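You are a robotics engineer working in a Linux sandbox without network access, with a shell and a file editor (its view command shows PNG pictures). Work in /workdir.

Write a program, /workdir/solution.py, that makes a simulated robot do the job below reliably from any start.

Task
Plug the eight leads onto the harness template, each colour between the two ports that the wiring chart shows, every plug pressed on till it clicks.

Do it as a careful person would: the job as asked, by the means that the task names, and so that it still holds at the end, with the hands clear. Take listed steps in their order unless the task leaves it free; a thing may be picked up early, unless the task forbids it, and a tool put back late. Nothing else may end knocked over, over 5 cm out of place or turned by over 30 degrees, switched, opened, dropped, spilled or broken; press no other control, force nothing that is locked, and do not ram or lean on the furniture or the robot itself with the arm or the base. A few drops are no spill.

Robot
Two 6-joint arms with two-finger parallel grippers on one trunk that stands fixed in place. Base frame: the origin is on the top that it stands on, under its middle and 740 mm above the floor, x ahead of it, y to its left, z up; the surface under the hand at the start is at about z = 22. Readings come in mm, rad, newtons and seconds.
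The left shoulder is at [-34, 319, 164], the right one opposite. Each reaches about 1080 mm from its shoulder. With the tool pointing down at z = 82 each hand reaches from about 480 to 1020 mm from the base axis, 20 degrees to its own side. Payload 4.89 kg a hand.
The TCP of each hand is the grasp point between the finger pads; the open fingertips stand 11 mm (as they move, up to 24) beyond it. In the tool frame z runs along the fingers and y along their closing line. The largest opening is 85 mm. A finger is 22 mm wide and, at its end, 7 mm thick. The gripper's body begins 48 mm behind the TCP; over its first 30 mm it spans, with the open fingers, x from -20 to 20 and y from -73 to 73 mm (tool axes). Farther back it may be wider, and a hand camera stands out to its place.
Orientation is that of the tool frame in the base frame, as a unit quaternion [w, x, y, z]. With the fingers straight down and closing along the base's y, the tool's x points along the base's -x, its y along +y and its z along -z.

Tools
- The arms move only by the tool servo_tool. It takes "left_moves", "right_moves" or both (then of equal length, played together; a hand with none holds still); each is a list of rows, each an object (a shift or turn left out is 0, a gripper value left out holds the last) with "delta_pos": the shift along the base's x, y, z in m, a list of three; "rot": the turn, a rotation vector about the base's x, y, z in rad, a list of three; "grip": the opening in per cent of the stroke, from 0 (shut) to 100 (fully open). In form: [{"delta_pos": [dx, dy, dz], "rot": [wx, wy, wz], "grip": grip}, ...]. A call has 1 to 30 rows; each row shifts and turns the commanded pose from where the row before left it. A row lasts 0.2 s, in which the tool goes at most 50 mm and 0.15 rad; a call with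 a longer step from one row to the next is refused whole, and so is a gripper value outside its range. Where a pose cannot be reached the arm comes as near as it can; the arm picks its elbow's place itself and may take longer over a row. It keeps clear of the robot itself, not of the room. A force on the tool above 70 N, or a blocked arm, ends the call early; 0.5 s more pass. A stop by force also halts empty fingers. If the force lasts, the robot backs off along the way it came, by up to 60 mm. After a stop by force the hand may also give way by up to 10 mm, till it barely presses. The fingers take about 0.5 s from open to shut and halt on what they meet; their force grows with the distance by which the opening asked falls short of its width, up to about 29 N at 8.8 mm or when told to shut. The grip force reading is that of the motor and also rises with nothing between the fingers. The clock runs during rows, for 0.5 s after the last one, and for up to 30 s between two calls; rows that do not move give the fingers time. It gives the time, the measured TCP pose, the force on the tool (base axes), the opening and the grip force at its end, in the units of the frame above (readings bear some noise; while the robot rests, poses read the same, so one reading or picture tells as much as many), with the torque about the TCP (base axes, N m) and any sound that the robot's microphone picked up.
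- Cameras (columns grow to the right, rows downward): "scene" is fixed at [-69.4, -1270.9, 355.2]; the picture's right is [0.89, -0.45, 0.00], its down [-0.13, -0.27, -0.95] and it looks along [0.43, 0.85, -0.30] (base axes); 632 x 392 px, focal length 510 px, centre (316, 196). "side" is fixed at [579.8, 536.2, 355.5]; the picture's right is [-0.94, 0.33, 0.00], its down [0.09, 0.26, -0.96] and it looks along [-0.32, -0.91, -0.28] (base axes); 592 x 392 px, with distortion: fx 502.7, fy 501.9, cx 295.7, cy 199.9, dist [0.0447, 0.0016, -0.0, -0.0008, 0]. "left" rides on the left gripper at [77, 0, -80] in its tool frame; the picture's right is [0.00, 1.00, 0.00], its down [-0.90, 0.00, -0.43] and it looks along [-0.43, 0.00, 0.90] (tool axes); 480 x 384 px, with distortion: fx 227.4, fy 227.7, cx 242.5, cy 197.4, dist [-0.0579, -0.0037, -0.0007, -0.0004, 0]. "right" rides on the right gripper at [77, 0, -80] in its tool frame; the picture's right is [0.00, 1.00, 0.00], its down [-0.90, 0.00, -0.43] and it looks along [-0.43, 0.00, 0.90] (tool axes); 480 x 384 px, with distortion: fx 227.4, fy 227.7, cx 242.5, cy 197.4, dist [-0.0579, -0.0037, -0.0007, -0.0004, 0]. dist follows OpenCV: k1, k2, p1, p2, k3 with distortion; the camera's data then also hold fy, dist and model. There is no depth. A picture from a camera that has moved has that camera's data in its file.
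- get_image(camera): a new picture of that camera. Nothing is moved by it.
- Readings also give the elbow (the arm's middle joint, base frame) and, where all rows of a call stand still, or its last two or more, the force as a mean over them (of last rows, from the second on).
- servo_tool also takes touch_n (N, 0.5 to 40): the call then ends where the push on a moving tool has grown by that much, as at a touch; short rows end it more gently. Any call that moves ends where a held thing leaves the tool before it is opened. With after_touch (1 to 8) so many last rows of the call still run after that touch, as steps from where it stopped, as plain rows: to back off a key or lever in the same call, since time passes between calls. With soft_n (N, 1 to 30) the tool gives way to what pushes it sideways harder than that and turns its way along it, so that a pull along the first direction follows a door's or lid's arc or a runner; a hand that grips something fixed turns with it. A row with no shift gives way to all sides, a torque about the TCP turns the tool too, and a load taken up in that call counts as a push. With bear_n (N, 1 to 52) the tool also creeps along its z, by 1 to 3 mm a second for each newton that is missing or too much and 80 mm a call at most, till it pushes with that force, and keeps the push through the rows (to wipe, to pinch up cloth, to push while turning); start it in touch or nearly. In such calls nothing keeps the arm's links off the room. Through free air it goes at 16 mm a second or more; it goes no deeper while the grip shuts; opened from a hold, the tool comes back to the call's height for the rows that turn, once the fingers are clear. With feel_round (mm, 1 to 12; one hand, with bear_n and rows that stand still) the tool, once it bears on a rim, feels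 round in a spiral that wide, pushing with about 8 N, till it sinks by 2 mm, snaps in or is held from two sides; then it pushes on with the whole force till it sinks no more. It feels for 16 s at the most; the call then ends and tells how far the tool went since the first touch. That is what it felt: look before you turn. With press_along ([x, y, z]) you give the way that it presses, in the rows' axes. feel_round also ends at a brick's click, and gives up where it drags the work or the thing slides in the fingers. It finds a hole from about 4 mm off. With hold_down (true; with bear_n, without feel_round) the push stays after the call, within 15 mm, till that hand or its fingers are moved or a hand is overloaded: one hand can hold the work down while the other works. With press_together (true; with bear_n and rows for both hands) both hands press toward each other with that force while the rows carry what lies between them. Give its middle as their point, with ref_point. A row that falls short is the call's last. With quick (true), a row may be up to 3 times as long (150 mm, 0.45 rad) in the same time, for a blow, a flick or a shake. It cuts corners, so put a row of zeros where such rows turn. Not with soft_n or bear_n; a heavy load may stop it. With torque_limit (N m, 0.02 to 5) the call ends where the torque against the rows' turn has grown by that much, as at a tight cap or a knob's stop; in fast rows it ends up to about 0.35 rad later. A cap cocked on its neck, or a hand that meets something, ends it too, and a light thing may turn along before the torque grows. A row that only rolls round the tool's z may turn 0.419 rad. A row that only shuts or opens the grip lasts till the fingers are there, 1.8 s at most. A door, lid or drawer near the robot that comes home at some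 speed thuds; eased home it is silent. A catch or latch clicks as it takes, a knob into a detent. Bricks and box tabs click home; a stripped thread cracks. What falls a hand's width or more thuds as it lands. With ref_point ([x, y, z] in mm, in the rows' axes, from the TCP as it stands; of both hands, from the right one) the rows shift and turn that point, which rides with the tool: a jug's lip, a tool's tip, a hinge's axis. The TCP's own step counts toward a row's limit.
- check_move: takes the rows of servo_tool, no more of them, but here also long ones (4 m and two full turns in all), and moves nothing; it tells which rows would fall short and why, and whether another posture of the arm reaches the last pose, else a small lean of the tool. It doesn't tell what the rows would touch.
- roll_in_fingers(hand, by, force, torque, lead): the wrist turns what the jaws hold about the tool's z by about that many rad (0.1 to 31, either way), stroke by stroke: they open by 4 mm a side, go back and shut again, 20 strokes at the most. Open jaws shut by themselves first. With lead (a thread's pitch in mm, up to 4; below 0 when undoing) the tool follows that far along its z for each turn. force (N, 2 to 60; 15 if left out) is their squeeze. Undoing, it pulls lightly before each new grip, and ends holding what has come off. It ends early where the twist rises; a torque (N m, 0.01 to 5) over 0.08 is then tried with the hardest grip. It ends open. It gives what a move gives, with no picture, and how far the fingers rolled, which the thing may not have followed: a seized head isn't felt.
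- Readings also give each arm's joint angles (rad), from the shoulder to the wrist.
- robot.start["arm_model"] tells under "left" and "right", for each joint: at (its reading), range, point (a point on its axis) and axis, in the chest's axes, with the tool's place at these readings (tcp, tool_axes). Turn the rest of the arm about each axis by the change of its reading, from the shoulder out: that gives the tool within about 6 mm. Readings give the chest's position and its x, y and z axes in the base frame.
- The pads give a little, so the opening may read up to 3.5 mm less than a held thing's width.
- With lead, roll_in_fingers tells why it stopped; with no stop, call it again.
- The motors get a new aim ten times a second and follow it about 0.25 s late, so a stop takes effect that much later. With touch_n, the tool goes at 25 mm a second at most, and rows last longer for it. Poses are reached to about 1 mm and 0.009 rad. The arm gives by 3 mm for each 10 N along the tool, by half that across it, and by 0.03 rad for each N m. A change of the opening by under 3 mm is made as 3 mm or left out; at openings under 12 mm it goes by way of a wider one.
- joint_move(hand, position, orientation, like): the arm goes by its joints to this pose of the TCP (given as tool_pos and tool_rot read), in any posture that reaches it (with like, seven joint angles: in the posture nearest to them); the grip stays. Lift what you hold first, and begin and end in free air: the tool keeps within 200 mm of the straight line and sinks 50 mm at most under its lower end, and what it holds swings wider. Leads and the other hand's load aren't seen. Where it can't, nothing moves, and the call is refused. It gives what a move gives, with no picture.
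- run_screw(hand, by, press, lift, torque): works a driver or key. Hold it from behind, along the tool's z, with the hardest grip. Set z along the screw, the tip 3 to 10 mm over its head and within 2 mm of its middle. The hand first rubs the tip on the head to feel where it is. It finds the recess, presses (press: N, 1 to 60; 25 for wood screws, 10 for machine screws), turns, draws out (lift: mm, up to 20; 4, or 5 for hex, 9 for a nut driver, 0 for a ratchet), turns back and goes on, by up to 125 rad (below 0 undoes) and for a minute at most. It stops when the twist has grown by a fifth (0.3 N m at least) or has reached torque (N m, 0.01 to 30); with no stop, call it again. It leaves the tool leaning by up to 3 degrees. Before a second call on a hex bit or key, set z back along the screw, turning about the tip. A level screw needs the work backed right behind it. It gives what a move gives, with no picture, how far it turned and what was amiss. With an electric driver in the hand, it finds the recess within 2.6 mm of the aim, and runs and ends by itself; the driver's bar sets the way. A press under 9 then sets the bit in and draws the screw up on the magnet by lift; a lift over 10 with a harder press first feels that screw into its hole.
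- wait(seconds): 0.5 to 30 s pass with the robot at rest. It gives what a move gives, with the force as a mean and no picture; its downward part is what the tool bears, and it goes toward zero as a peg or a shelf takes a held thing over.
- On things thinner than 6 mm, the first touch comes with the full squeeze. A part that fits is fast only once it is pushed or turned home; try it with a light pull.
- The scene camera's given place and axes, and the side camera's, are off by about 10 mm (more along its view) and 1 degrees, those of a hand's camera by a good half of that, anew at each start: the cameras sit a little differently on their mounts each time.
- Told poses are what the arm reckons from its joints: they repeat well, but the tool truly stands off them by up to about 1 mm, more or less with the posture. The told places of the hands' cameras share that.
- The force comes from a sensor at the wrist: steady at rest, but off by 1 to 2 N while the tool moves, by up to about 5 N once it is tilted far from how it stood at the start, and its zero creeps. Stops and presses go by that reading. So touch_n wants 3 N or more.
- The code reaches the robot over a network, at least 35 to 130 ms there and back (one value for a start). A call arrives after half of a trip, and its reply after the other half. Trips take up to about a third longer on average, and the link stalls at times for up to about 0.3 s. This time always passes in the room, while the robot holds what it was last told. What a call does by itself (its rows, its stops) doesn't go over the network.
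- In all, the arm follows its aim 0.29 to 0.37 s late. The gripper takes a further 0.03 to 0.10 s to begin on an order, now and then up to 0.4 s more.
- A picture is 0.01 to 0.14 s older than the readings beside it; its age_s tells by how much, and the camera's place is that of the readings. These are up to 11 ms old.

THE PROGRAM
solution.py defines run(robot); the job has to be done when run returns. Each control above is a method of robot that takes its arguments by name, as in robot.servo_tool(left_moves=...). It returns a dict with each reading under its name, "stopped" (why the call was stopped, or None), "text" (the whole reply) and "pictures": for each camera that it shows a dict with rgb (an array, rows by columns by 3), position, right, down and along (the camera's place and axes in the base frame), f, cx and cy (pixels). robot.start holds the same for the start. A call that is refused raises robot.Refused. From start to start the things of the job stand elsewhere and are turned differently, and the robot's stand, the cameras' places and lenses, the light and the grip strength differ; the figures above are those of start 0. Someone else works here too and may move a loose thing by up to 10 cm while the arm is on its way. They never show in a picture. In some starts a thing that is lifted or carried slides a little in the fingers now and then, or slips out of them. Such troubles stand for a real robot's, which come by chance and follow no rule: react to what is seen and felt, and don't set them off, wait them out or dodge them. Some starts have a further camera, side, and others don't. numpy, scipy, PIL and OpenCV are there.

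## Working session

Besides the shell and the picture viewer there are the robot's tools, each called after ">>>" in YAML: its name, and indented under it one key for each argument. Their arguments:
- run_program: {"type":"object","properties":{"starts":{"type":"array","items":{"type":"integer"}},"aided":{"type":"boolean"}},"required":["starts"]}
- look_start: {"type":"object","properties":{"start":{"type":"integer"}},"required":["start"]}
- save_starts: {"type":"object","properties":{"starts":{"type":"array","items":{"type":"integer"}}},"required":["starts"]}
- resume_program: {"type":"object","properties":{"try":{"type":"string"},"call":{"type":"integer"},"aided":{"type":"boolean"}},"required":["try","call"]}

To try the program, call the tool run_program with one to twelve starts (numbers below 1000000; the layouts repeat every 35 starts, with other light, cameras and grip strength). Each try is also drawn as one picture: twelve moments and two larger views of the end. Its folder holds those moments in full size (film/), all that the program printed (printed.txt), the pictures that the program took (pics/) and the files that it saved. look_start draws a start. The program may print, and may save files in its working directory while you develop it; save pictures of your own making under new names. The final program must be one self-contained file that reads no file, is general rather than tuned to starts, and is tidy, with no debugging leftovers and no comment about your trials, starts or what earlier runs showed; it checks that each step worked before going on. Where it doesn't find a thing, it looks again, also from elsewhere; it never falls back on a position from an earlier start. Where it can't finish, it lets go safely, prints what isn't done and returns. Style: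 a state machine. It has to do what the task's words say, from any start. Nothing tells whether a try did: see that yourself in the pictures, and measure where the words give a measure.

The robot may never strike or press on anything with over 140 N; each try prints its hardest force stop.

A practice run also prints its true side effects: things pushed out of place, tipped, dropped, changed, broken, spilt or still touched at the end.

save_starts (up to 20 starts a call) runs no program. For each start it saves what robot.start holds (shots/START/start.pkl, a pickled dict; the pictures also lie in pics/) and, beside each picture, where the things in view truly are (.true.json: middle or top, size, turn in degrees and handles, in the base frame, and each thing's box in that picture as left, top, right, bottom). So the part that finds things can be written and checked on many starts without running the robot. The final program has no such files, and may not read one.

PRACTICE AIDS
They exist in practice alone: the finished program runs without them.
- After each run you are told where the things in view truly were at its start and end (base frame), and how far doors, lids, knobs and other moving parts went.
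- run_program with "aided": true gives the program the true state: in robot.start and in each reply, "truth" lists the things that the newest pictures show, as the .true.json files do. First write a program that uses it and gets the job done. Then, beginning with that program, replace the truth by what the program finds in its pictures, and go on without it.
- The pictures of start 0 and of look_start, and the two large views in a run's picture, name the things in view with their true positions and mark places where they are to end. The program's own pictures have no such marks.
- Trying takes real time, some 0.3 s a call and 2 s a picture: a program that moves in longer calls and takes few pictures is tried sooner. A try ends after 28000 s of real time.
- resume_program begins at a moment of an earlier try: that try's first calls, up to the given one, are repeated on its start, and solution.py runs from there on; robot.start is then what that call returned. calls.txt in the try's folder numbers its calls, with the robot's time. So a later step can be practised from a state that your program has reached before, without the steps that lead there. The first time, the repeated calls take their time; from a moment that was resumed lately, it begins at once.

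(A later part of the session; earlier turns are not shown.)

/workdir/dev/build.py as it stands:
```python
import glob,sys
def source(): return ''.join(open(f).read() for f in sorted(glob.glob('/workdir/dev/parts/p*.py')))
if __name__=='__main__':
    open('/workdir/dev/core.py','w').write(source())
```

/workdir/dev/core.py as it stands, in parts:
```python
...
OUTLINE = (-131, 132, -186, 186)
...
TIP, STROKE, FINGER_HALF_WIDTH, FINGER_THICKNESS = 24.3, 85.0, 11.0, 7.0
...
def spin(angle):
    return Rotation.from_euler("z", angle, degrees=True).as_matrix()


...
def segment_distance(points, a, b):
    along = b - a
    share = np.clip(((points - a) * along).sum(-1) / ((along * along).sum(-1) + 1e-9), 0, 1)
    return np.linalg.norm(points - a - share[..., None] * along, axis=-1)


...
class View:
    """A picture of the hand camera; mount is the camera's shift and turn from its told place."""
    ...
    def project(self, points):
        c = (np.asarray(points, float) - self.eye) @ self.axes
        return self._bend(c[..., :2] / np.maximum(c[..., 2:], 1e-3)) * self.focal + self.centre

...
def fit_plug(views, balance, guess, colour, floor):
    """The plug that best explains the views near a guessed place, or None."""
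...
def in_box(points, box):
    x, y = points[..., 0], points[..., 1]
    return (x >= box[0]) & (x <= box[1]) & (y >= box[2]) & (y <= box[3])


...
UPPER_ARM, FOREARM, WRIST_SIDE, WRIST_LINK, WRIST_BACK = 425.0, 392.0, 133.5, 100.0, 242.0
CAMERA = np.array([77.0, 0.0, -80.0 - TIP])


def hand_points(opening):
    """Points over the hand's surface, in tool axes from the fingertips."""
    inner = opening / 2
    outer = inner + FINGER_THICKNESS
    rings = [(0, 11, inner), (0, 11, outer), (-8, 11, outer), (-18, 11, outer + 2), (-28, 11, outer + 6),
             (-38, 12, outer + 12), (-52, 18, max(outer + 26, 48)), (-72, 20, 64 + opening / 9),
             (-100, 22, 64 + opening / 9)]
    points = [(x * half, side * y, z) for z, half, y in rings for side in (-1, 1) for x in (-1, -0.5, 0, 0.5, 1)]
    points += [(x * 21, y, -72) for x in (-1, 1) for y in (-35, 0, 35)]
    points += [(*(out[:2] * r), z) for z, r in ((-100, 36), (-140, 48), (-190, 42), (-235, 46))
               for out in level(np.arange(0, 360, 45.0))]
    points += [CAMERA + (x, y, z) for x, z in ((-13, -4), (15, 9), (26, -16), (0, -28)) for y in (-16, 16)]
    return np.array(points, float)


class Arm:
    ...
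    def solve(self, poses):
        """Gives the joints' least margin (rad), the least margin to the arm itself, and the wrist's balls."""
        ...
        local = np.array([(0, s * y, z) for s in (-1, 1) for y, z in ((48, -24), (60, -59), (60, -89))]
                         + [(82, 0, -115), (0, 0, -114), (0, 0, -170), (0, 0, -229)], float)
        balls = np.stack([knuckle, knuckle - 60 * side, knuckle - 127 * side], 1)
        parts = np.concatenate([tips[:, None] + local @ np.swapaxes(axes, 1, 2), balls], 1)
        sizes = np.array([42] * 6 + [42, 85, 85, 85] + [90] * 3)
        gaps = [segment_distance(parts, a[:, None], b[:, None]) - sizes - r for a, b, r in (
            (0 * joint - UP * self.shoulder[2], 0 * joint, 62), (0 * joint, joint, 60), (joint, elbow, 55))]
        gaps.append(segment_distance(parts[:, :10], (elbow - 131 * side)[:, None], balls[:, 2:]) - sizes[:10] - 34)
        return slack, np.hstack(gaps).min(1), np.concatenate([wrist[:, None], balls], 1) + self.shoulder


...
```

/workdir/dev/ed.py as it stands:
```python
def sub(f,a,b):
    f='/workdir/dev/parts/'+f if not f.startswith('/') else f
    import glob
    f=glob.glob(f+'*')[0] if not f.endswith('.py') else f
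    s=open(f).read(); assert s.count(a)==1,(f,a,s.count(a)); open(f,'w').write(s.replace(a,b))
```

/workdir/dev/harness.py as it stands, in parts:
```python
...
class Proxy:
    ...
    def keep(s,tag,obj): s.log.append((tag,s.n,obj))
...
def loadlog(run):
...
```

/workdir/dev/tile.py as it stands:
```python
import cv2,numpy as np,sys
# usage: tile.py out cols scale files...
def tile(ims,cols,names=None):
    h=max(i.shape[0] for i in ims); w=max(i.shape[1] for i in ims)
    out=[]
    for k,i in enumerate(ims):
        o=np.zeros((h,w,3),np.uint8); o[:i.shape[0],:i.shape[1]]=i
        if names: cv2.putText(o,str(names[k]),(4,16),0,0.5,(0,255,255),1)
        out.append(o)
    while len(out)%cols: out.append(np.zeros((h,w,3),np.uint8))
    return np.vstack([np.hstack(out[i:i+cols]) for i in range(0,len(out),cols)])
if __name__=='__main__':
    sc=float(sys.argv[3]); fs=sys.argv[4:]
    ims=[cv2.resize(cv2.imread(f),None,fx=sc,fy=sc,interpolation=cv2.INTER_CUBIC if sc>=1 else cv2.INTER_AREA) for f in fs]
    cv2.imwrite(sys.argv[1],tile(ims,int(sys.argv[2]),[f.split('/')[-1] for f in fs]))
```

```bash
cd /workdir/dev; cat st1.py; python st1.py 015 | cut -c1-260 | head -90
```

```text
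import re,sys,glob,collections
run=sys.argv[1]
for f in sorted(glob.glob(f'../runs/{run}_start*/trace.txt')):
    L=[l[2:].strip() for l in open(f) if l.startswith('#')]
    out=[]; cur=''
    for l in L:
        w=l.split()
        if w[0]=='exam':
            m=re.search(r' t(\d+) top(\S+) stub(\S+)/(\S+) m(\S+)',l)
            last=('none' if not m else 'S' if int(m[1])<25 else 'H' if int(m[1])>150 else f'L{m[4]}' if 65<int(m[1])<115 else f'T{m[1]}')
            if w[1]!=cur: out.append('\n  '+w[1]); cur=w[1]
            out.append(last)
        elif w[0]=='plan': out.append('[b%s%s]'%(re.search(r'beta (\S+)',l)[1].split('.')[0],'' if 'port' in l else ' aside'))
        elif w[0]=='layout': out.append('LAY(%s,%s)'%(w[1],w[2]))
        elif w[0]=='==' and w[1]=='PRESS': out.append('OK')
        elif w[0]=='!!': out.append('!'+w[1]+':'+' '.join(w[-2:]))
        elif w[0]=='whole': out.append('w'+w[1])
    print(f.split('/')[2],' '.join(out[:140]))
015_start0 w0.51 w0.0 w0.77 
  blue S [b0] LAY(1,6) OK L15 [b-30 aside] !PICK:are empty L-13 [b-35 aside] S [b0] OK w0.7 
  white S [b0] LAY(1,6) OK L32 [b-25 aside] !PICK:are empty L11 [b-25 aside] S [b0] OK 
  green S [b-0] LAY(1,6) OK S [b-0] OK 
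  red L-73 [b0 aside] L42 [b-30 aside] !PICK:are empty w0.85 
  yellow L6 S [b0] LAY(1,6) !LAY_OUT:30 entries w0.4 w0.82 
  red L73 L24 [b-30 aside] w0.83 L72 L41 [b-30 aside] w0.88 L72 L39 [b-35] LAY(1,6) !PLUG_IN:its pin w0.42 
  yellow S [b0] LAY(1,6) !LAY_OUT:is caught w0.26 w0.64 
  red S [b0] LAY(1,6) OK L28 [b-30 aside] !PICK:the fingers L10 [b-30 aside] !PICK:is caught w0.58 
  purple S [b0] LAY(1,6) OK L15 [b60 aside] S [b-15] OK w0.4 
  yellow S [b0] LAY(1,6) !LAY_OUT:is caught S [b0] LAY(1,6) !LAY_OUT:is caught w0.0 
  orange S [b15] LAY(1,6) OK L58 [b-35 aside] S [b-0] OK w0.0 
  black S [b-0] LAY(1,6) OK S [b-15] OK
015_start12 
  red S [b0] LAY(1,6) OK S [b-0] OK 
  white S [b15] LAY(1,6) OK S [b-15] OK w0.0 w0.66 
  blue S [b-0] LAY(1,6) OK L54 [b-20 aside] !PICK:is caught !SET_ASIDE:is caught L55 [b0 aside] !SET_ASIDE:is caught L47 !LOCATE:got at w0.75 
  green S [b-0] LAY(1,6) OK S [b-0] OK w0.83 
  black S [b0] LAY(1,6) OK L45 [b0 aside] L-68 [b-25] !BRING:is caught L-15 [b-25 aside] !SET_ASIDE:is caught L-15 [b-25 aside] S [b-15] OK w0.68 
  orange S [b0] LAY(1,6) OK S [b-15] !BRING:fell short T27 [b-0] OK w0.79 
  purple S [b0] LAY(1,6) OK L29 [b-25 aside] !PICK:are empty L15 [b-35 aside] S [b-15] OK 
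  yellow S [b0] LAY(1,6) OK L49 [b-35 aside] S [b-0] OK
015_start13 
  white S [b-0] LAY(1,6) OK L59 [b-35 aside] !PICK:the fingers L8 [b-35 aside] !PICK:are empty L16 [b-35 aside] S [b-0] OK 
  red L16 S S [b-0] LAY(1,6) OK L76 [b-25 aside] S [b-0] OK 
  yellow S [b0] LAY(1,6) OK L37 [b-35 aside] !PICK:are empty L19 [b55 aside] S [b-0] OK w0.82 
  black S [b0] LAY(1,6) OK S [b-15] OK 
  orange S [b25] LAY(1,6) OK L31 [b0 aside] L31 [b-30 aside] S [b0] OK w0.1 w0.82 
  purple S [b-0] LAY(1,6) OK L9 [b0 aside] L9 [b-35 aside] !PICK:fell short L7 [b-35 aside] !PICK:fell short L5 [b-35 aside] S [b-15] OK w0.13 w0.55 
  green S [b0] LAY(1,6) OK S [b0] OK w0.16 
  blue S [b15] LAY(1,6) OK S [b0] OK
015_start17 !READ_CHART:fell short
015_start18 w0.47 w0.7 
  blue S [b0] LAY(1,6) OK !PRESS:not click w0.76 
  white S [b15] LAY(1,6) OK L5 [b-25 aside] !LOCATE:got at !LOCATE:got at !LOCATE:got at !LOCATE:got at w0.0 w0.0 w0.67 
  green S [b-0] LAY(1,6) OK S [b-0] OK 
  red S [b0] LAY(1,6) OK S [b-15] OK w0.0 w0.26 
  blue S [b-0] LAY(1,6) !LAY_OUT:is caught w0.79 
  yellow S [b0] LAY(1,6) OK T25 [b-0] OK w0.0 w0.26 
  blue S [b-0] LAY(1,6) !LAY_OUT:is caught S [b-0] LAY(1,6) !LAY_OUT:is caught !SET_ASIDE:is caught w0.82 
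  orange S [b0] LAY(1,6) OK S [b0] OK w0.0 w0.26 
  purple S [b-0] LAY(1,6) OK L22 [b-30 aside] !PICK:are empty L16 [b-35 aside] !PICK:are empty L2 [b-30 aside] S [b-15] OK w0.89 
  black L56 L-68 [b0 aside] w0.81 L66 L63 [b60 aside] w0.87 L33 S [b0] LAY(1,6) OK L62 [b-25 aside] S [b15] OK
015_start2 w0.76 
  red S [b15] LAY(1,6) OK S [b-15] OK w0.38 
  black S [b-0] LAY(1,6) OK L68 [b-25 aside] S [b-15] OK w0.59 
  white S [b-0] LAY(1,6) OK L49 [b55 aside] !PICK:the fingers L22 [b60 aside] S [b15] OK w0.13 w0.0 w0.67 
  blue S [b0] LAY(1,6) OK L67 [b-35 aside] S [b-0] OK w0.33 w0.08 
  orange S [b25] LAY(1,6) OK S [b-15] !BRING:fell short S [b-15] !BRING:fell short S [b-15] !BRING:fell short S [b-15] OK w0.38 w0.07 w0.88 
  purple L-1 S [b0] LAY(1,6) OK L-8 [b60 aside] S [b-15] OK w0.19 w0.16 
  green S [b0] LAY(1,6) OK S [b-0] OK w0.17 
  yellow L10 S [b0] LAY(1,6) OK H [b55 aside] !SET_ASIDE:plug down !LOCATE:got at !LOCATE:got at !LOCATE:got at
015_start3 
  red S [b-0] !PICK:way down 
  white S [b15] LAY(1,6) OK S [b-0] !PICK:way down S [b0] !PICK:way down S [b0] OK 
  yellow S [b0] LAY(1,6) OK !LOCATE:got at !LOCATE:got at !LOCATE:got at !LOCATE:got at w0.79 
  blue S [b-0] LAY(1,6) OK S [b-15] OK w0.66 
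  green S [b0] LAY(1,6) OK S [b-0] OK w0.83 
  purple S [b-0] LAY(1,6) OK S [b-15] OK w0.82 
  red S S [b15 aside] S [b15] LAY(1,6) OK H [b55 aside] !SET_ASIDE:plug down H [b55 aside] !SET_ASIDE:plug down H !LOCATE:got at w0.59 
  orange S [b0] LAY(1,6) !LAY_OUT:30 entries !SET_ASIDE:is caught 
  black S [b-0] LAY(1,6) OK L30 [b0 aside] L21 [b60 aside] !SET_ASIDE:is caught L25 [b0 aside] L23 [b55 aside] !SET_ASIDE:is caught L10 [b0 aside] L16 [b60] !BRING:is caught S [b15] OK 
  orange L85 !LOCATE:got at L74 !LOCATE:got at
015_start7 w0.61 
  white S [b-0] LAY(1,6) OK S [b-0] OK w0.83 
  red S [b0] LAY(1,6) !LAY_OUT:fell short !SET_ASIDE:fell short !LOCATE:fell short !LOCATE:fell short w0.47 w0.72 
  green S [b0] LAY(1,6) OK S [b0] OK w0.64 
  purple S [b-0] LAY(1,6) OK L10 [b0 aside] L8 [b-35 aside] !PICK:fell short L9 [b-35 aside] !PICK:fell short L7 [b-35 aside] !PICK:fell short L6 [b-35 aside] !PICK:fell short w0.61 
  blue S S [b45] LAY(1,6) !LAY_OUT:is caught w0.71 
  yellow S [b-0] LAY(1,6) OK !LOCATE:got at S [b0] OK !LOCATE:got at w0.0 !LOCATE:got at w0.74 
  orange S [b-0] LAY(1,6) OK S [b-15] OK 
  black S [b-0] LAY(1,6) !LAY_OUT:30 entries !SET_ASIDE:fell short !LOCATE:fell short !LOCATE:fell short !LOCATE:fell short !LOCATE:fell short !FINISH:fell short !FINISH:fell short !FINISH:fell short !FINISH:fell short !FINISH:fell short !FINISH:fell short !FI
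```

```bash
cd /workdir/runs; ls; for s in 13 18 0; do echo == $s; grep -n -B6 -A2 -i "above\|too high\|70 N\|blocked" 015_start$s/trace.txt | cut -c1-260 | head -24; done
```

```text
002_start1
003_start0
004_start0
005_start0
006_start0
007_start0
008_start0
009_start0
010_start0
010_start1
010_start11
010_start12
010_start14
010_start16
010_start17
010_start19
010_start2
010_start4
010_start5
010_start7
011_start0
011_start4
011_start5
011_start7
012_start0
012_start12
012_start16
012_start3
012_start4
012_start6
013_start0
013_start11
013_start12
013_start14
013_start16
013_start17
013_start19
013_start2
013_start5
014_start0
014_start14
014_start7
015_start0
015_start12
015_start13
015_start17
015_start18
015_start2
015_start3
015_start7
016_start35
016_start36
016_start37
016_start38
== 13
== 18
768-494 1003.8 3  [274.8, -312.5, 91.0] F [0.2, 0.1, -1.0] M [-0.01, 0.0, 0.01] op 25.6 0.1  
769-# == PRESS orange
770-495 1005.2 3  [277.0, -313.6, 85.5] F [0.12, 0.14, -0.12] M [0.0, -0.02, 0.04] op 0.0 31.5  
771-496 1007.2 8 {'touch_n': 5} [276.7, -313.1, 75.6] F [0.4, 0.1, 1.2] M [-0.07, 0.05, 0.05] op 0.0 29.0 stopped in row 7 (right hand): TOUCH 
772-# top 5.15
773-497 1008.8 4 {'bear_n': 22, 'press_along': [0, 0, -1]} [277.0, -313.5, 75.0] F [-4.99, 0.11, 18.51] M [-0.1, 0.28, 0.04] op 0.0 29.2  
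774:498 1010.2 4 {'bear_n': 32, 'press_along': [0, 0, -1]} [277.2, -313.3, 73.5] F [-7.41, -0.65, 26.57] M [-0.02, -0.03, 0.02] op 0.0 29.9 stopped in row 4 (right hand): the force on the tool passed its limit at 70 N (the readings are from after the stop) ['s
775:499 1011.8 4 {'bear_n': 42, 'press_along': [0, 0, -1]} [276.2, -313.8, 70.5] F [-11.67, -1.43, 28.45] M [-0.06, 0.59, 0.06] op 0.0 29.3  ['heard: snap', 'stops so far: 1, the hardest at 70 N']
776-# pressed [-11.7  -1.4  28.4] [-1.  -0.8  0.1] heard: snap
777:500 1013.4 4  [277.5, -312.6, 88.4] F [0.1, 0.6, -1.2] M [-0.09, 0.01, 0.01] op 0.0 31.5  ['stops so far: 1, the hardest at 70 N']
778-# == CHOOSE orange
779-# options orange+1:-88.0 black-1:0.6 purple+1:0.7 black+1:10.2 purple-1:11.6
780-# == LOCATE orange
781:501 1015.7 7  [372.7, -175.8, 111.6] F [-0.4, -0.4, -0.7] M [0.08, -0.08, 0.04] op 85.1 0.1  ['stops so far: 1, the hardest at 70 N']
782-502 pic
783:503 1020.3 17  [574.7, -60.6, 173.8] F [-0.3, 0.1, -0.3] M [-0.01, -0.07, -0.01] op 85.1 0.1  ['stops so far: 1, the hardest at 70 N']
784-504 pic
785:505 1022.3 5  [423.7, -70.2, 174.2] F [0.7, 0.0, -0.1] M [0.01, 0.06, 0.0] op 85.1 0.1  ['stops so far: 1, the hardest at 70 N']
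786-506 pic
787:507 1024.3 5  [274.0, -70.2, 173.5] F [0.9, -0.1, -0.2] M [0.03, 0.1, -0.01] op 85.1 0.1  ['stops so far: 1, the hardest at 70 N']
788-508 pic
789:509 1027.0 8  [388.9, -385.2, 173.6] F [0.2, 0.7, -0.3] M [-0.1, 0.04, 0.01] op 85.1 0.0  ['stops so far: 1, the hardest at 70 N']
790-510 pic
791:511 1029.6 8  [273.9, -700.4, 173.2] F [0.8, 0.8, 0.2] M [-0.11, 0.08, 0.03] op 85.1 0.1  ['stops so far: 1, the hardest at 70 N']
== 0
457-306 565.1 3  [349.8, -355.6, 91.8] F [0.0, -0.5, -0.5] M [0.06, 0.01, 0.01] op 26.1 0.1  
458-# == PRESS green
459-307 566.4 3  [350.8, -353.6, 86.2] F [-0.31, -0.62, 0.01] M [0.07, -0.07, 0.02] op 0.0 23.8  
460-308 568.4 8 {'touch_n': 5} [350.3, -353.5, 75.2] F [0.0, -0.8, 1.2] M [0.05, -0.03, 0.03] op 0.0 23.8 stopped in row 7 (right hand): TOUCH 
461-# top 4.24
462-309 569.8 4 {'bear_n': 22, 'press_along': [0, 0, -1]} [351.0, -353.6, 74.8] F [-4.71, 0.44, 17.87] M [0.01, 0.18, 0.02] op 0.0 19.1  
463:310 570.8 4 {'bear_n': 32, 'press_along': [0, 0, -1]} [351.0, -353.6, 71.1] F [-7.41, 1.08, 23.55] M [0.05, 0.01, 0.02] op 0.0 23.4 stopped in row 2 (right hand): the force on the tool passed its limit at 70 N (the readings are from after the stop) ['heard
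464-# pressed [-7.4  1.1 23.6] [ 0.  -0.2  0.1] heard: snap
465:311 572.2 4  [350.4, -353.8, 101.2] F [-0.4, 0.0, -0.6] M [-0.01, -0.04, 0.01] op 0.0 22.8  ['stops so far: 1, the hardest at 70 N']
466:312 574.1 6  [357.6, -481.3, 138.6] F [0.0, 0.5, 0.0] M [-0.08, 0.02, 0.0] op 85.1 0.1  ['stops so far: 1, the hardest at 70 N']
467-313 pic
468:314 576.2 7  [263.5, -524.9, 145.3] F [0.1, 0.3, 0.5] M [-0.05, 0.04, 0.02] op 85.1 0.1  ['stops so far: 1, the hardest at 70 N']
469-315 pic
470:316 578.0 5  [291.8, -356.2, 145.2] F [-0.4, -0.8, 0.0] M [0.09, -0.06, 0.02] op 85.1 0.0  ['stops so far: 1, the hardest at 70 N']
471-317 pic
472:318 579.5 4  [397.6, -356.0, 144.7] F [0.1, -0.4, 0.0] M [0.01, 0.04, 0.01] op 85.1 0.1  ['stops so far: 1, the hardest at 70 N']
473-319 pic
474-# == CHOOSE green
475-# options red-1:-0.0 yellow+1:0.6 purple+1:2.0 yellow-1:3.5 orange+1:4.1 purple-1:5.7
476-# == LOCATE red
477:320 581.5 6  [213.2, -247.1, 111.8] F [0.3, -0.7, -0.3] M [0.09, 0.06, 0.04] op 85.1 0.1  ['stops so far: 1, the hardest at 70 N']
478-321 pic
479:322 584.7 11  [233.4, -280.4, 88.2] F [-0.3, -0.6, -0.2] M [0.07, -0.03, 0.02] op 85.1 0.1  ['stops so far: 1, the hardest at 70 N']
480-323 pic
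```

```bash
cd /workdir/runs; for s in 13 18 0 12 2 3 7; do echo == $s; grep -n -B2 "passed its limit" 015_start$s/trace.txt | cut -c1-250 | head -12; done; echo; grep -B3 -A1 "way down" 015_start3/trace.txt | cut -c1-250; grep -h "^# pressed" 015_start*/trace.txt | head -70 | cut -c1-80 | paste - - 
```

```text
== 13
1024-# top 4.57
1025-672 1205.1 4 {'bear_n': 22, 'press_along': [0, 0, -1]} [276.9, -229.2, 75.0] F [-2.15, -0.67, 17.2] M [0.05, 0.09, 0.01] op 0.0 21.6  
1026:673 1206.2 4 {'bear_n': 32, 'press_along': [0, 0, -1]} [276.4, -228.8, 70.8] F [-4.1, -1.98, 24.69] M [0.08, -0.05, 0.0] op 0.0 25.7 stopped in row 3 (right hand): the force on the tool passed its limit at 86 N (the readings are from after the s
== 18
772-# top 5.15
773-497 1008.8 4 {'bear_n': 22, 'press_along': [0, 0, -1]} [277.0, -313.5, 75.0] F [-4.99, 0.11, 18.51] M [-0.1, 0.28, 0.04] op 0.0 29.2  
774:498 1010.2 4 {'bear_n': 32, 'press_along': [0, 0, -1]} [277.2, -313.3, 73.5] F [-7.41, -0.65, 26.57] M [-0.02, -0.03, 0.02] op 0.0 29.9 stopped in row 4 (right hand): the force on the tool passed its limit at 70 N (the readings are from after the
== 0
461-# top 4.24
462-309 569.8 4 {'bear_n': 22, 'press_along': [0, 0, -1]} [351.0, -353.6, 74.8] F [-4.71, 0.44, 17.87] M [0.01, 0.18, 0.02] op 0.0 19.1  
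463:310 570.8 4 {'bear_n': 32, 'press_along': [0, 0, -1]} [351.0, -353.6, 71.1] F [-7.41, 1.08, 23.55] M [0.05, 0.01, 0.02] op 0.0 23.4 stopped in row 2 (right hand): the force on the tool passed its limit at 70 N (the readings are from after the sto
== 12
== 2
== 3
== 7

62 92.0 15  [332.0, -195.2, 80.1] F [-0.4, 0.1, 0.0] M [-0.01, -0.05, 0.0] op 24.2 0.0  
63 96.1 17  [357.4, -175.6, 63.6] F [-0.23, -0.41, 0.05] M [0.06, 0.0, 0.01] op 24.2 0.1  
64 98.1 7 {'touch_n': 6} [358.1, -176.3, 40.0] F [-0.2, -0.5, 1.0] M [0.02, 0.0, 0.0] op 24.2 0.5 stopped in row 7 (right hand): TOUCH 
# !! PICK red the fingers met something on their way down
# == RECOVER red
--
# == PICK white
106 200.5 20  [380.2, -114.6, 64.2] F [0.48, -0.38, -0.09] M [0.07, 0.12, 0.01] op 30.0 0.1  
107 202.8 8 {'touch_n': 6} [380.7, -114.0, 37.4] F [0.1, 0.2, 0.8] M [0.0, 0.04, 0.01] op 30.0 0.0 stopped in row 8 (right hand): TOUCH 
# !! PICK white the fingers met something on their way down
# == RECOVER white
--
# == PICK white
119 215.9 5  [380.9, -114.5, 63.2] F [0.32, 0.24, -0.07] M [0.03, -0.08, 0.01] op 30.4 0.0  
120 218.1 7 {'touch_n': 6} [381.8, -115.5, 37.7] F [0.4, -0.5, 0.8] M [0.08, 0.07, 0.0] op 30.4 0.1 stopped in row 7 (right hand): TOUCH 
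# !! PICK white the fingers met something on their way down
# == RECOVER white
# pressed [-5.5  1.  13.5] [-0.   0.8  0.2] heard: snap	# pressed [-7.4 -3.9 25.7] [-0.7 -0.4  0.2] heard: snap
# pressed [-6.5 -5.3 25.7] [ 0.3 -1.4 -0.1] heard: snap	# pressed [-7.1 -2.9 25.6] [-0.2 -0.2  0.1] heard: snap
# pressed [-7.4  1.1 23.6] [ 0.  -0.2  0.1] heard: snap	# pressed [-1.7  0.9 11.7] [ 0.7 -0.1 -0.1] heard: snap
# pressed [-5.9 -1.3 15.9] [-0.5  0.1  0.3] heard: snap	# pressed [-3.1 -0.1 16.8] [ 0.7 -0.5 -0.3] heard: snap
# pressed [-4.8 -0.3 13.9] [-1.4 -0.3  0.6] heard: snap	# pressed [ 3.7  2.9 13.8] [3.  0.9 0.2] heard: snap
# pressed [-1.6  5.1 25.8] [ 0.1 -1.  -0.1] heard: snap	# pressed [-6.7 -0.6 25.9] [-0.7  0.1  0.1] heard: snap
# pressed [-7.8 -4.5 26.2] [-0.8 -1.4  0.2] heard: snap	# pressed [-6.4 -2.  16.5] [-2.2 -0.   0.2] heard: snap
# pressed [-2.4  0.7 15.8] [-0.2 -0.9  0.5] heard: snap	# pressed [-8.7  1.3 26.6] [-0.3 -0.7 -0. ] heard: snap
# pressed [-5.9  3.5 26.1] [ 0.6  0.2 -0. ] heard: snap	# pressed [-5.1  2.8 26.4] [ 0.7  0.6 -0. ] heard: snap
# pressed [-5.3 -2.4 25.7] [ 0.3 -0.3 -0.3] heard: snap	# pressed [-0.6  1.5 14.4] [ 0.4 -0.6  1.3] heard: snap
# pressed [-7.5 -1.  25.9] [-0.  -0.7 -0.1] heard: snap	# pressed [-2.7  1.6 14. ] [ 0.3 -1.2  0.8] heard: snap
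# pressed [-9.7 -0.1 25.4] [-1.   0.1 -0.2] heard: snap	# pressed [-6.5 -0.1 25.4] [ 0.2  0.2 -0. ] heard: snap
# pressed [-4.1 -2.  24.7] [ 0.1  0.5 -0.2] heard: snap	# pressed [-2.5 -0.1 14.1] [ 0.3 -0.4  1.1] heard: snap
# pressed [-10.9  -1.6  49.9] [ 1.1 -0.8  4.4] 	# pressed [-5.1 -2.5 16. ] [ 0.  -0.7  1.9] heard: snap
# pressed [-3.9  5.8 26.3] [0.4 0.3 0.1] heard: snap	# pressed [-4.2  2.  25.8] [0.4 0.8 0.1] heard: snap
# pressed [-3.  -2.1 14.3] [ 1.1 -1.5  1.5] heard: snap	# pressed [-11.7  -1.4  28.4] [-1.  -0.8  0.1] heard: snap
# pressed [-6.2  1.9 13.9] [-0.3 -0.2  1.5] heard: snap	# pressed [ 3.5  8.1 25.5] [3.3 0.7 0.6] heard: snap
# pressed [-1.6  0.8 13.8] [ 0.6 -1.1  0.4] heard: snap	# pressed [-4.4  0.2 14.2] [-0.7 -0.9  0.5] heard: snap
# pressed [-8.6 -4.1 25.2] [-1.4 -1.   0.5] heard: snap	# pressed [-4.1  0.7 25.7] [0.6 0.3 0.4] heard: snap
# pressed [-3.8  3.1 14.2] [0.1 0.2 0.7] heard: snap	# pressed [-7.1  1.9 25.7] [ 0.2 -0.7  0.6] heard: snap
# pressed [-7.3  3.6 25.5] [0.3 0.6 0.3] heard: snap	# pressed [-7.8  3.8 25.1] [-0.4  0.5  0.2] heard: snap
# pressed [-3.8 -0.6 14.8] [-0.4 -0.6  1.6] heard: snap	# pressed [-3.4  1.8 24.6] [ 0.5  1.2 -0.3] heard: snap
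# pressed [-7.4 -7.  24.9] [-1.3 -2.7  0. ] heard: snap	# pressed [-0.8  0.1 12.8] [ 0.7  0.3 -0.1] heard: snap
# pressed [-3.8  3.3 25.2] [ 0.1 -0.  -0.2] heard: snap	# pressed [-4.8 -0.8 13.6] [-0.5 -0.7  0.4] heard: snap
# pressed [-3.9  1.6 14.2] [ 0.1 -0.1  0.6] heard: snap	# pressed [-5.8  2.4 26.7] [ 0.1 -0.6 -0.1] heard: snap
# pressed [-4.4 -1.4 26.5] [ 0.5  0.2 -0.2] heard: snap	# pressed [-8.4 -0.2 26. ] [0.2 0.7 0. ] heard: snap
# pressed [-4.7  1.7 26.6] [ 1.  -0.3  0. ] heard: snap	# pressed [-1.3  0.3 14. ] [ 0.2 -0.4  0.7] heard: snap
```

```bash
cd /workdir/dev; cat zv.py; sed -n 1,200p ../runs/015_start3/trace.txt | grep -n "exam\|plan\|snap\|pic" | cut -c1-230 | sed -n 20,80p
```

```text
import sys,cv2,numpy as np,core
from harness import loadlog
from tile import tile
# usage: zv.py half run:x,y,z:n,n,n
half=float(sys.argv[1]); ims=[]
for a in sys.argv[2:]:
    run,p,ns=a.split(':'); L,P=loadlog('../runs/'+run); p=np.array(p.split(','),float)
    mount=[e[2][1] for e in L if e[0]=='cal'][0]
    for n in ns.split(','):
        n=min([k for k in P.order if k>=int(n)] or [P.order[-1]]); v=core.View(P[n],mount)
        c=v.project(p); r=half*227/np.linalg.norm(p-v.eye); s=150/r
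        im=cv2.warpAffine(P[n]['rgb'][:,:,::-1].copy(),np.array([[s,0,150-s*c[0]],[0,s,150-s*c[1]]]),(300,300),flags=cv2.INTER_CUBIC)
        cv2.putText(im,f'{run[4:]} {n}',(3,14),0,0.5,(0,255,255),1); ims.append(im)
cv2.imwrite('a.png',tile(ims,5))
49:45 pic
51:47 pic
53:49 pic
55:51 pic
57:53 pic
62:55 pic
64:57 pic
66:59 pic
68:61 pic
69:# exam red [ 358.  -177.3   11. ] [ 358.  -177.    11.6] t0 top-93 stub164/0 m0.90 [(143, 0), (303, 91), (337, 90)]
70:# plan red grasp [ 358.  -177.     4.6  164.2   -0.1] op 24.0 beta -0.0 stub -0.0 cost 2.88 port preamp 9v yaw -90.14 astray -12.0 cost 3.97 spot [ 436.  -676.7    0. ]
77:65 pic
78:# snap trouble 65
85:69 pic
87:71 pic
89:73 pic
90:# exam white [ 169.  -159.5   11. ] [ 171.5 -158.7   12.1] t1 top-92 stub75/1 m0.92 [(82, 1), (182, 90), (182, 90)]
91:# plan white grasp [ 169.6 -165.8    7.3   75.1   14.2] op 30.0 beta 15.0 stub 0.0 cost 0.42 port neck yaw 57.29 astray 0.0 cost 1.04 spot [ 374.9 -104.5    0. ]
96:77 pic
97:# snap gripped 77
102:80 pic
103:# snap peeled 80
105:82 pic
106:# snap hanging 82
109:85 pic
110:# snap dragged 85
113:87 pic
114:# snap hover 87
118:90 pic
119:# snap felt 90
127:96 185.4 4 {'bear_n': 32, 'press_along': [0, 0, -1]} [431.0, -262.0, 70.7] F [-3.38, 1.83, 24.61] M [0.09, 0.18, -0.01] op 0.0 22.4  ['heard: snap']
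128:# pressed [-3.4  1.8 24.6] [ 0.5  1.2 -0.3] heard: snap
134:99 pic
136:101 pic
138:103 pic
140:105 pic
141:# exam white [ 380.9 -115.4   11. ] [ 380.5 -114.9   12. ] t1 top107 stub-82/1 m0.93 [(82, 1), (189, 90), (192, 90)]
142:# plan white grasp [ 380.5 -115.     5.   -82.    -0.7] op 30.0 beta -0.0 stub 0.0 cost 0.64 port switch n yaw 75.22 astray 0.0 cost 0.64 spot None
148:108 pic
149:# snap trouble 108
156:112 pic
158:114 pic
160:116 pic
162:118 pic
163:# exam white [ 381.4 -115.5   11. ] [ 381.6 -115.4   12.1] t1 top111 stub-82/1 m0.93 [(72, 1), (168, 90), (178, 90)]
164:# plan white grasp [ 381.6 -115.5    4.6  -82.    -0.6] op 30.0 beta 0.0 stub 0.0 cost 0.95 port switch n yaw 75.22 astray 0.0 cost 0.95 spot None
170:121 pic
171:# snap trouble 121
178:125 pic
180:127 pic
182:129 pic
184:131 pic
185:# exam white [ 381.3 -115.6   11. ] [ 381.4 -115.4   12.1] t1 top110 stub-82/1 m0.94 [(67, 1), (165, 90), (172, 90)]
186:# plan white grasp [ 380.4 -120.4    4.6 -101.8   -0.6] op 30.0 beta 0.0 stub 20.0 cost 0.86 port switch n yaw 55.22 astray 0.0 cost 0.86 spot None
191:135 pic
192:# snap gripped 135
199:140 pic
200:# snap hover 140
```

```bash
cd /workdir/dev; python zv.py 40 015_start3:358,-177,11:57,59,61,65 015_start3:380.5,-115,11:101,103,105,108,121,135
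```

```text
(no output)
```

View /workdir/dev/a.png

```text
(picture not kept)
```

```bash
cd /workdir/dev; cat > t20.py <<'E'
import numpy as np,core,cv2
from core import *
from harness import loadlog
np.set_printoptions(suppress=True,precision=1,linewidth=200)
L,P=loadlog('../runs/015_start3')
board,mount,bal=[e[2] for e in L if e[0]=='cal'][0]
print(board)
# red
st=P[65]['state']; print({k:v for k,v in st.items() if 'tool' in k or 'opening' in k})
def frame(st):
    w,x,y,z=st['right_tool_rot']; R=Rotation.from_quat([x,y,z,w]).as_matrix(); return np.array(st['right_tool_pos'])+TIP*R[:,2],R
tip,R=frame(st)
for x in (-11,0,11):
  for s in (-1,1):
    for y in np.arange(10,60,.5):
        p=tip+R@[x,s*y,0]; l=(p-board[:3])@spin(board[3])
        if in_box(l,OUTLINE): print('edge at',x,s*y,'tip z',tip[2]); break
# white
for n in (108,121):
    tip,R=frame(P[n]['state']); print(tip)
views=[View(P[n],mount) for n in (101,103,105)]
for e in L:
    if e[0]=='exam' and e[2][0]=='black': print(e[1],e[2][3].middle)
f=fit_plug(views,bal,np.array([355,-95,11.]),'black',0)
v=views[2]
sv=[e for e in L if e[0]=='survey'][0][2][2]; print(sv['black'])
for p in sv['black']:
    f=fit_plug(views,bal,p,'black',0)
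    if f is not None:
        for n in (108,121):
            tip,R=frame(P[n]['state']); print(f.middle,f.tilt,(f.middle-tip)@R)
# finger outline seen by the camera
for n in (65,108):
    cv2.imwrite(f'b{n}.png',P[n]['rgb'][:,:,::-1])
im=np.hstack([cv2.resize(P[n]['rgb'][150:384,120:370,::-1],None,fx=3,fy=3,interpolation=cv2.INTER_CUBIC) for n in (65,108)])
for k,n in enumerate((65,108)):
    v=View(P[n],mount); tip,R=frame(P[n]['state']); op=P[n]['state']['right_opening']
    for q in hand_points(op)[:70]:
        if q[0]>10:
            c=(v.project(tip+R@q)-[120,150]+0.5)*3+[750*k,0]; cv2.circle(im,tuple(int(a) for a in c),3,(0,255,0),-1)
cv2.imwrite('a.png',im)
E
python t20.py
```

```text
[ 372.  -384.8   22.7   -0.2]
{'right_tool_pos': [358.1, -176.3, 40.0], 'right_tool_rot': [0.001, 0.99, -0.138, 0.0], 'right_opening': 24.2, "right joints allow a turn about the tool's z of": [5.585, -0.524]}
edge at -11 26.5 tip z 15.700048641588555
edge at 0 23.5 tip z 15.700048641588555
edge at 11 20.5 tip z 15.700048641588555
[ 380.9 -114.3   13.1]
[ 381.9 -115.8   13.4]
607 [ 414.2 -104.9   11.3]
639 [ 449.  -600.1    7.7]
657 [ 428.4 -632.7    7.6]
686 [ 442.9 -623.8    7.3]
704 [ 423.8 -634.     7.6]
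733 [ 471.5 -608.1    7.5]
749 [ 440.4 -630.     7.3]
767 [ 443.1 -629.6   11.5]
[array([261.5, -48.2,  11. ]), array([ 414.8, -104.4,   11. ])]
[262.1 -48.2  11.8] 0.9234086097698941 [  81.7 -108.7   -0.4]
[262.1 -48.2  11.8] 0.9234086097698941 [  83.1 -109.6    0.5]
[ 414.5 -104.8   11.5] 0.9675515118499122 [ 4.9 34.6  1.7]
[ 414.5 -104.8   11.5] 0.9675515118499122 [ 6.6 33.8  1.9]
```

View /workdir/dev/a.png

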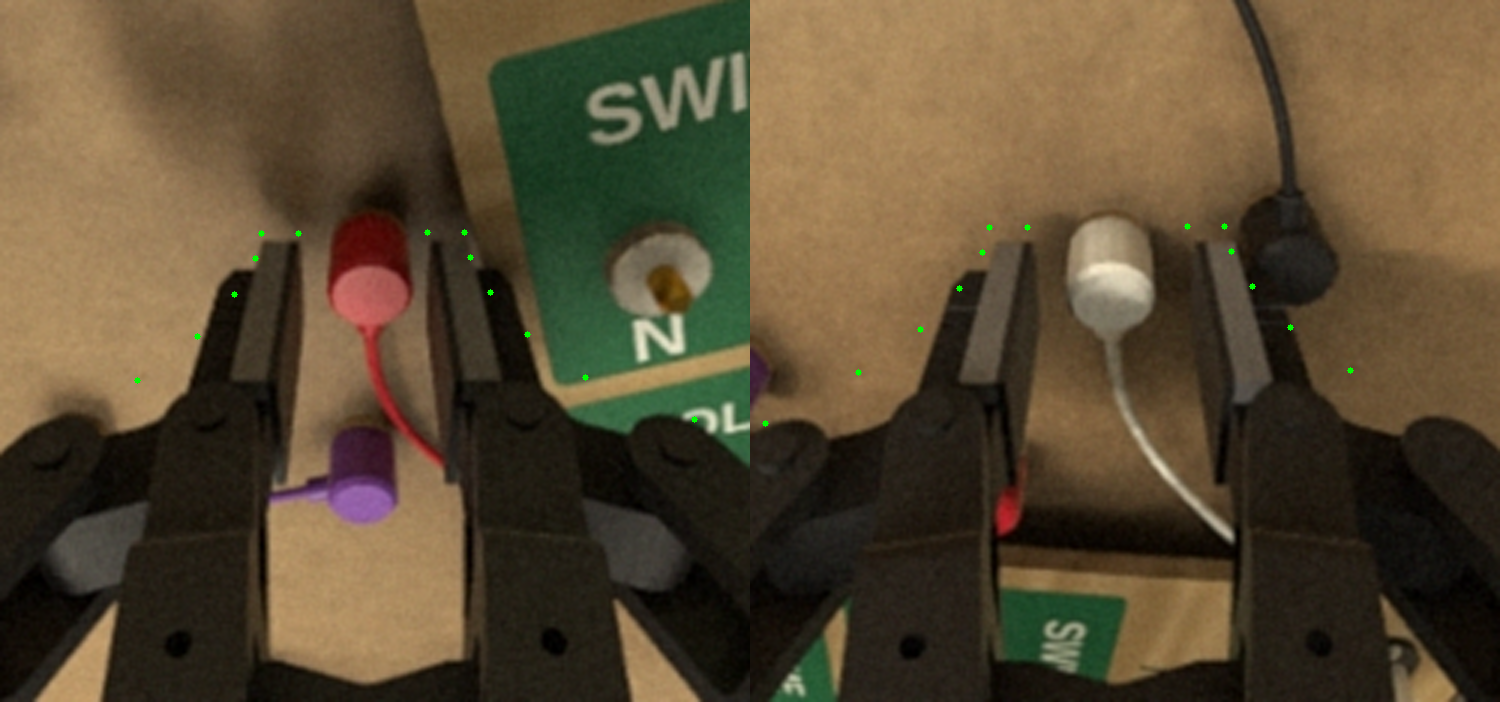

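```bash
cd /workdir/dev; cat cm3.py | head -40; cat > f1.py <<'E'
from ed import sub
sub('p4','''    rings = [(0, 11, inner), (0, 11, outer), (-8, 11, outer), (-18, 11, outer + 2), (-28, 11, outer + 6),
             (-38, 12, outer + 12),''','''    rings = [(0, 11, inner), (0, 11, outer), (-5, 9, outer + 6), (-15, 10, outer + 6), (-28, 11, outer + 6),
             (-38, 12, outer + 12),''')
sub('p4','''CAMERA = np.array([77.0, 0.0, -80.0 - TIP])
''','''CAMERA = np.array([77.0, 0.0, -80.0 - TIP])
# The mast on the trunk and the parked left arm, as rods: one end, the other end, the distance to keep.
TRUNK = [((-15, 0, 0), (-150, 0, 900), 54), ((106, 290, 0), (-85, 220, 540), 170)]
''')
sub('p4','''        return slack, np.hstack(gaps).min(1), np.concatenate([wrist[:, None], balls], 1) + self.shoulder''',
'''        balls = np.concatenate([wrist[:, None], balls], 1)
        rods = [(joint, elbow, 50), (elbow + 9 * side, elbow - 111 * side, 55), (elbow - 131 * side, balls[:, 3], 38),
                (balls[:, 1], balls[:, 3], 40), (wrist, tips - 60 * tool_z, 45)]
        for a, b, size in rods:
            points = np.linspace(a, b, 8, axis=1) + self.shoulder
            gaps += [segment_distance(points, np.array(foot), np.array(top)) - size - r for foot, top, r in TRUNK]
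        return slack, np.hstack(gaps).min(1), balls + self.shoulder''')
E
python f1.py; python build.py
```

```text
import pickle,re,collections,numpy as np,core
from core import *
np.set_printoptions(suppress=True,precision=1,linewidth=200)
D=sum([pickle.load(open(f'../runs/016_start{s}/cm.pkl','rb')) for s in (35,36,37,38)],[])
print(np.mean([d[2] for d in D]))
c=collections.Counter(re.sub(r'[-\d.]+','#',re.sub(r'(\d+, )+\d+','#',t))[:260] for _,t,_ in D)


start=pickle.load(open('../shots/0/start.pkl','rb')); arm=Arm(start)
def geo(poses):
    axes, tips = tool_axes(poses), poses[:, :3] - arm.shoulder
    tool_x, tool_y, tool_z = np.moveaxis(axes, -1, 0)
    wrist = tips - (WRIST_BACK + TIP) * tool_z
    radius = np.linalg.norm(wrist[:, :2], axis=1)
    first = np.radians(heading(wrist)) - np.arcsin(WRIST_SIDE / np.maximum(radius, WRIST_SIDE))
    out = level(np.degrees(first)); side = np.cross(UP, out); link = unit(np.cross(tool_z, side))
    knuckle = wrist - WRIST_LINK * link
    x, z = (knuckle * out).sum(1), knuckle[:, 2]
    bend = np.clip((x * x + z * z - UPPER_ARM ** 2 - FOREARM ** 2) / (2 * UPPER_ARM * FOREARM), -1, 1)
    third = np.arccos(bend)
    second = np.pi / 2 - np.arctan2(z, x) - np.arctan2(FOREARM * np.sin(third), UPPER_ARM + FOREARM * bend)
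    elbow = 138*side + UPPER_ARM * (out * np.sin(second)[:, None] + UP * np.cos(second)[:, None])
    return elbow+arm.shoulder,wrist+arm.shoulder,knuckle+arm.shoulder,side
ok=[];bad=[]
for i,(poses,t,_) in enumerate(D):
    m=re.search(r'\(row (\d+): ([^;]*)',t)
    if m: n=int(m[1])-1; ok.append(poses[:n]); bad.append((poses[n],m[2],i//500))
    else: ok.append(poses)
ok=np.vstack(ok)
for p,w,s in sorted(bad,key=lambda b:b[1]):
    pass
e,wr,k,sd=geo(ok)

def pts(poses):
    e,w,k,sd=geo(poses); sh=arm.shoulder+138*sd
    L=[(e+9*sd,55),(e-50*sd,55),(e-111*sd,55)]+[(sh+(e-sh)*t,50) for t in (.4,.55,.7,.85)]+[((e-131*sd)*(1-t)+(k-127*sd)*t,38) for t in (.2,.4,.6,.8)]
    L+=[(k-147*sd,40),(k-80*sd,40),(k,40),(w,40)]
    ax=tool_axes(poses); L+=[(poses[:,:3]-ax[:,:,2]*d,45) for d in (229,170,114)]+[(w+20*-ax[:,:,2],40)]
    return np.stack([l[0] for l in L],1),np.array([l[1] for l in L])
own=arm.solve(np.array([b[0] for b in bad]))[1]
```

```bash
cd /workdir/dev; head -27 cm3.py > cm4.py; cat >> cm4.py <<'E'
ok=[];bad=[]
for i,(poses,t,_) in enumerate(D):
    m=re.search(r'\(row (\d+): ([^;]*)',t)
    if m: n=int(m[1])-1; ok.append(poses[:n]); bad.append((poses[n],m[2],i//500))
    else: ok.append(poses)
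ok=np.vstack(ok); B=np.array([b[0] for b in bad])
for r in (0,100,120,140,170):
    core.TRUNK[1]=core.TRUNK[1][:2]+(r,)
    sl,own,_=arm.solve(B); so,oo,_=arm.solve(ok)
    m=np.minimum(own,(sl-.06)*100)
    print(r,len(B),(m>1.5).sum(),(m>8).sum(),len(ok),(oo<1.5).sum(),(oo<5).sum())
core.TRUNK[1]=core.TRUNK[1][:2]+(140,)
sl,own,_=arm.solve(B);m=np.minimum(own,(sl-.06)*100)
for b,x in list(zip(bad,m)):
    if x>1.5: print(b[0],round(x,1),b[1][:60])
E
python cm4.py | head -60
```

```text
0.18774259829521178
0 54 20 20 59459 208 312
100 54 8 6 59459 216 331
120 54 0 0 59459 309 441
140 54 0 0 59459 455 575
170 54 0 0 59459 775 924
```

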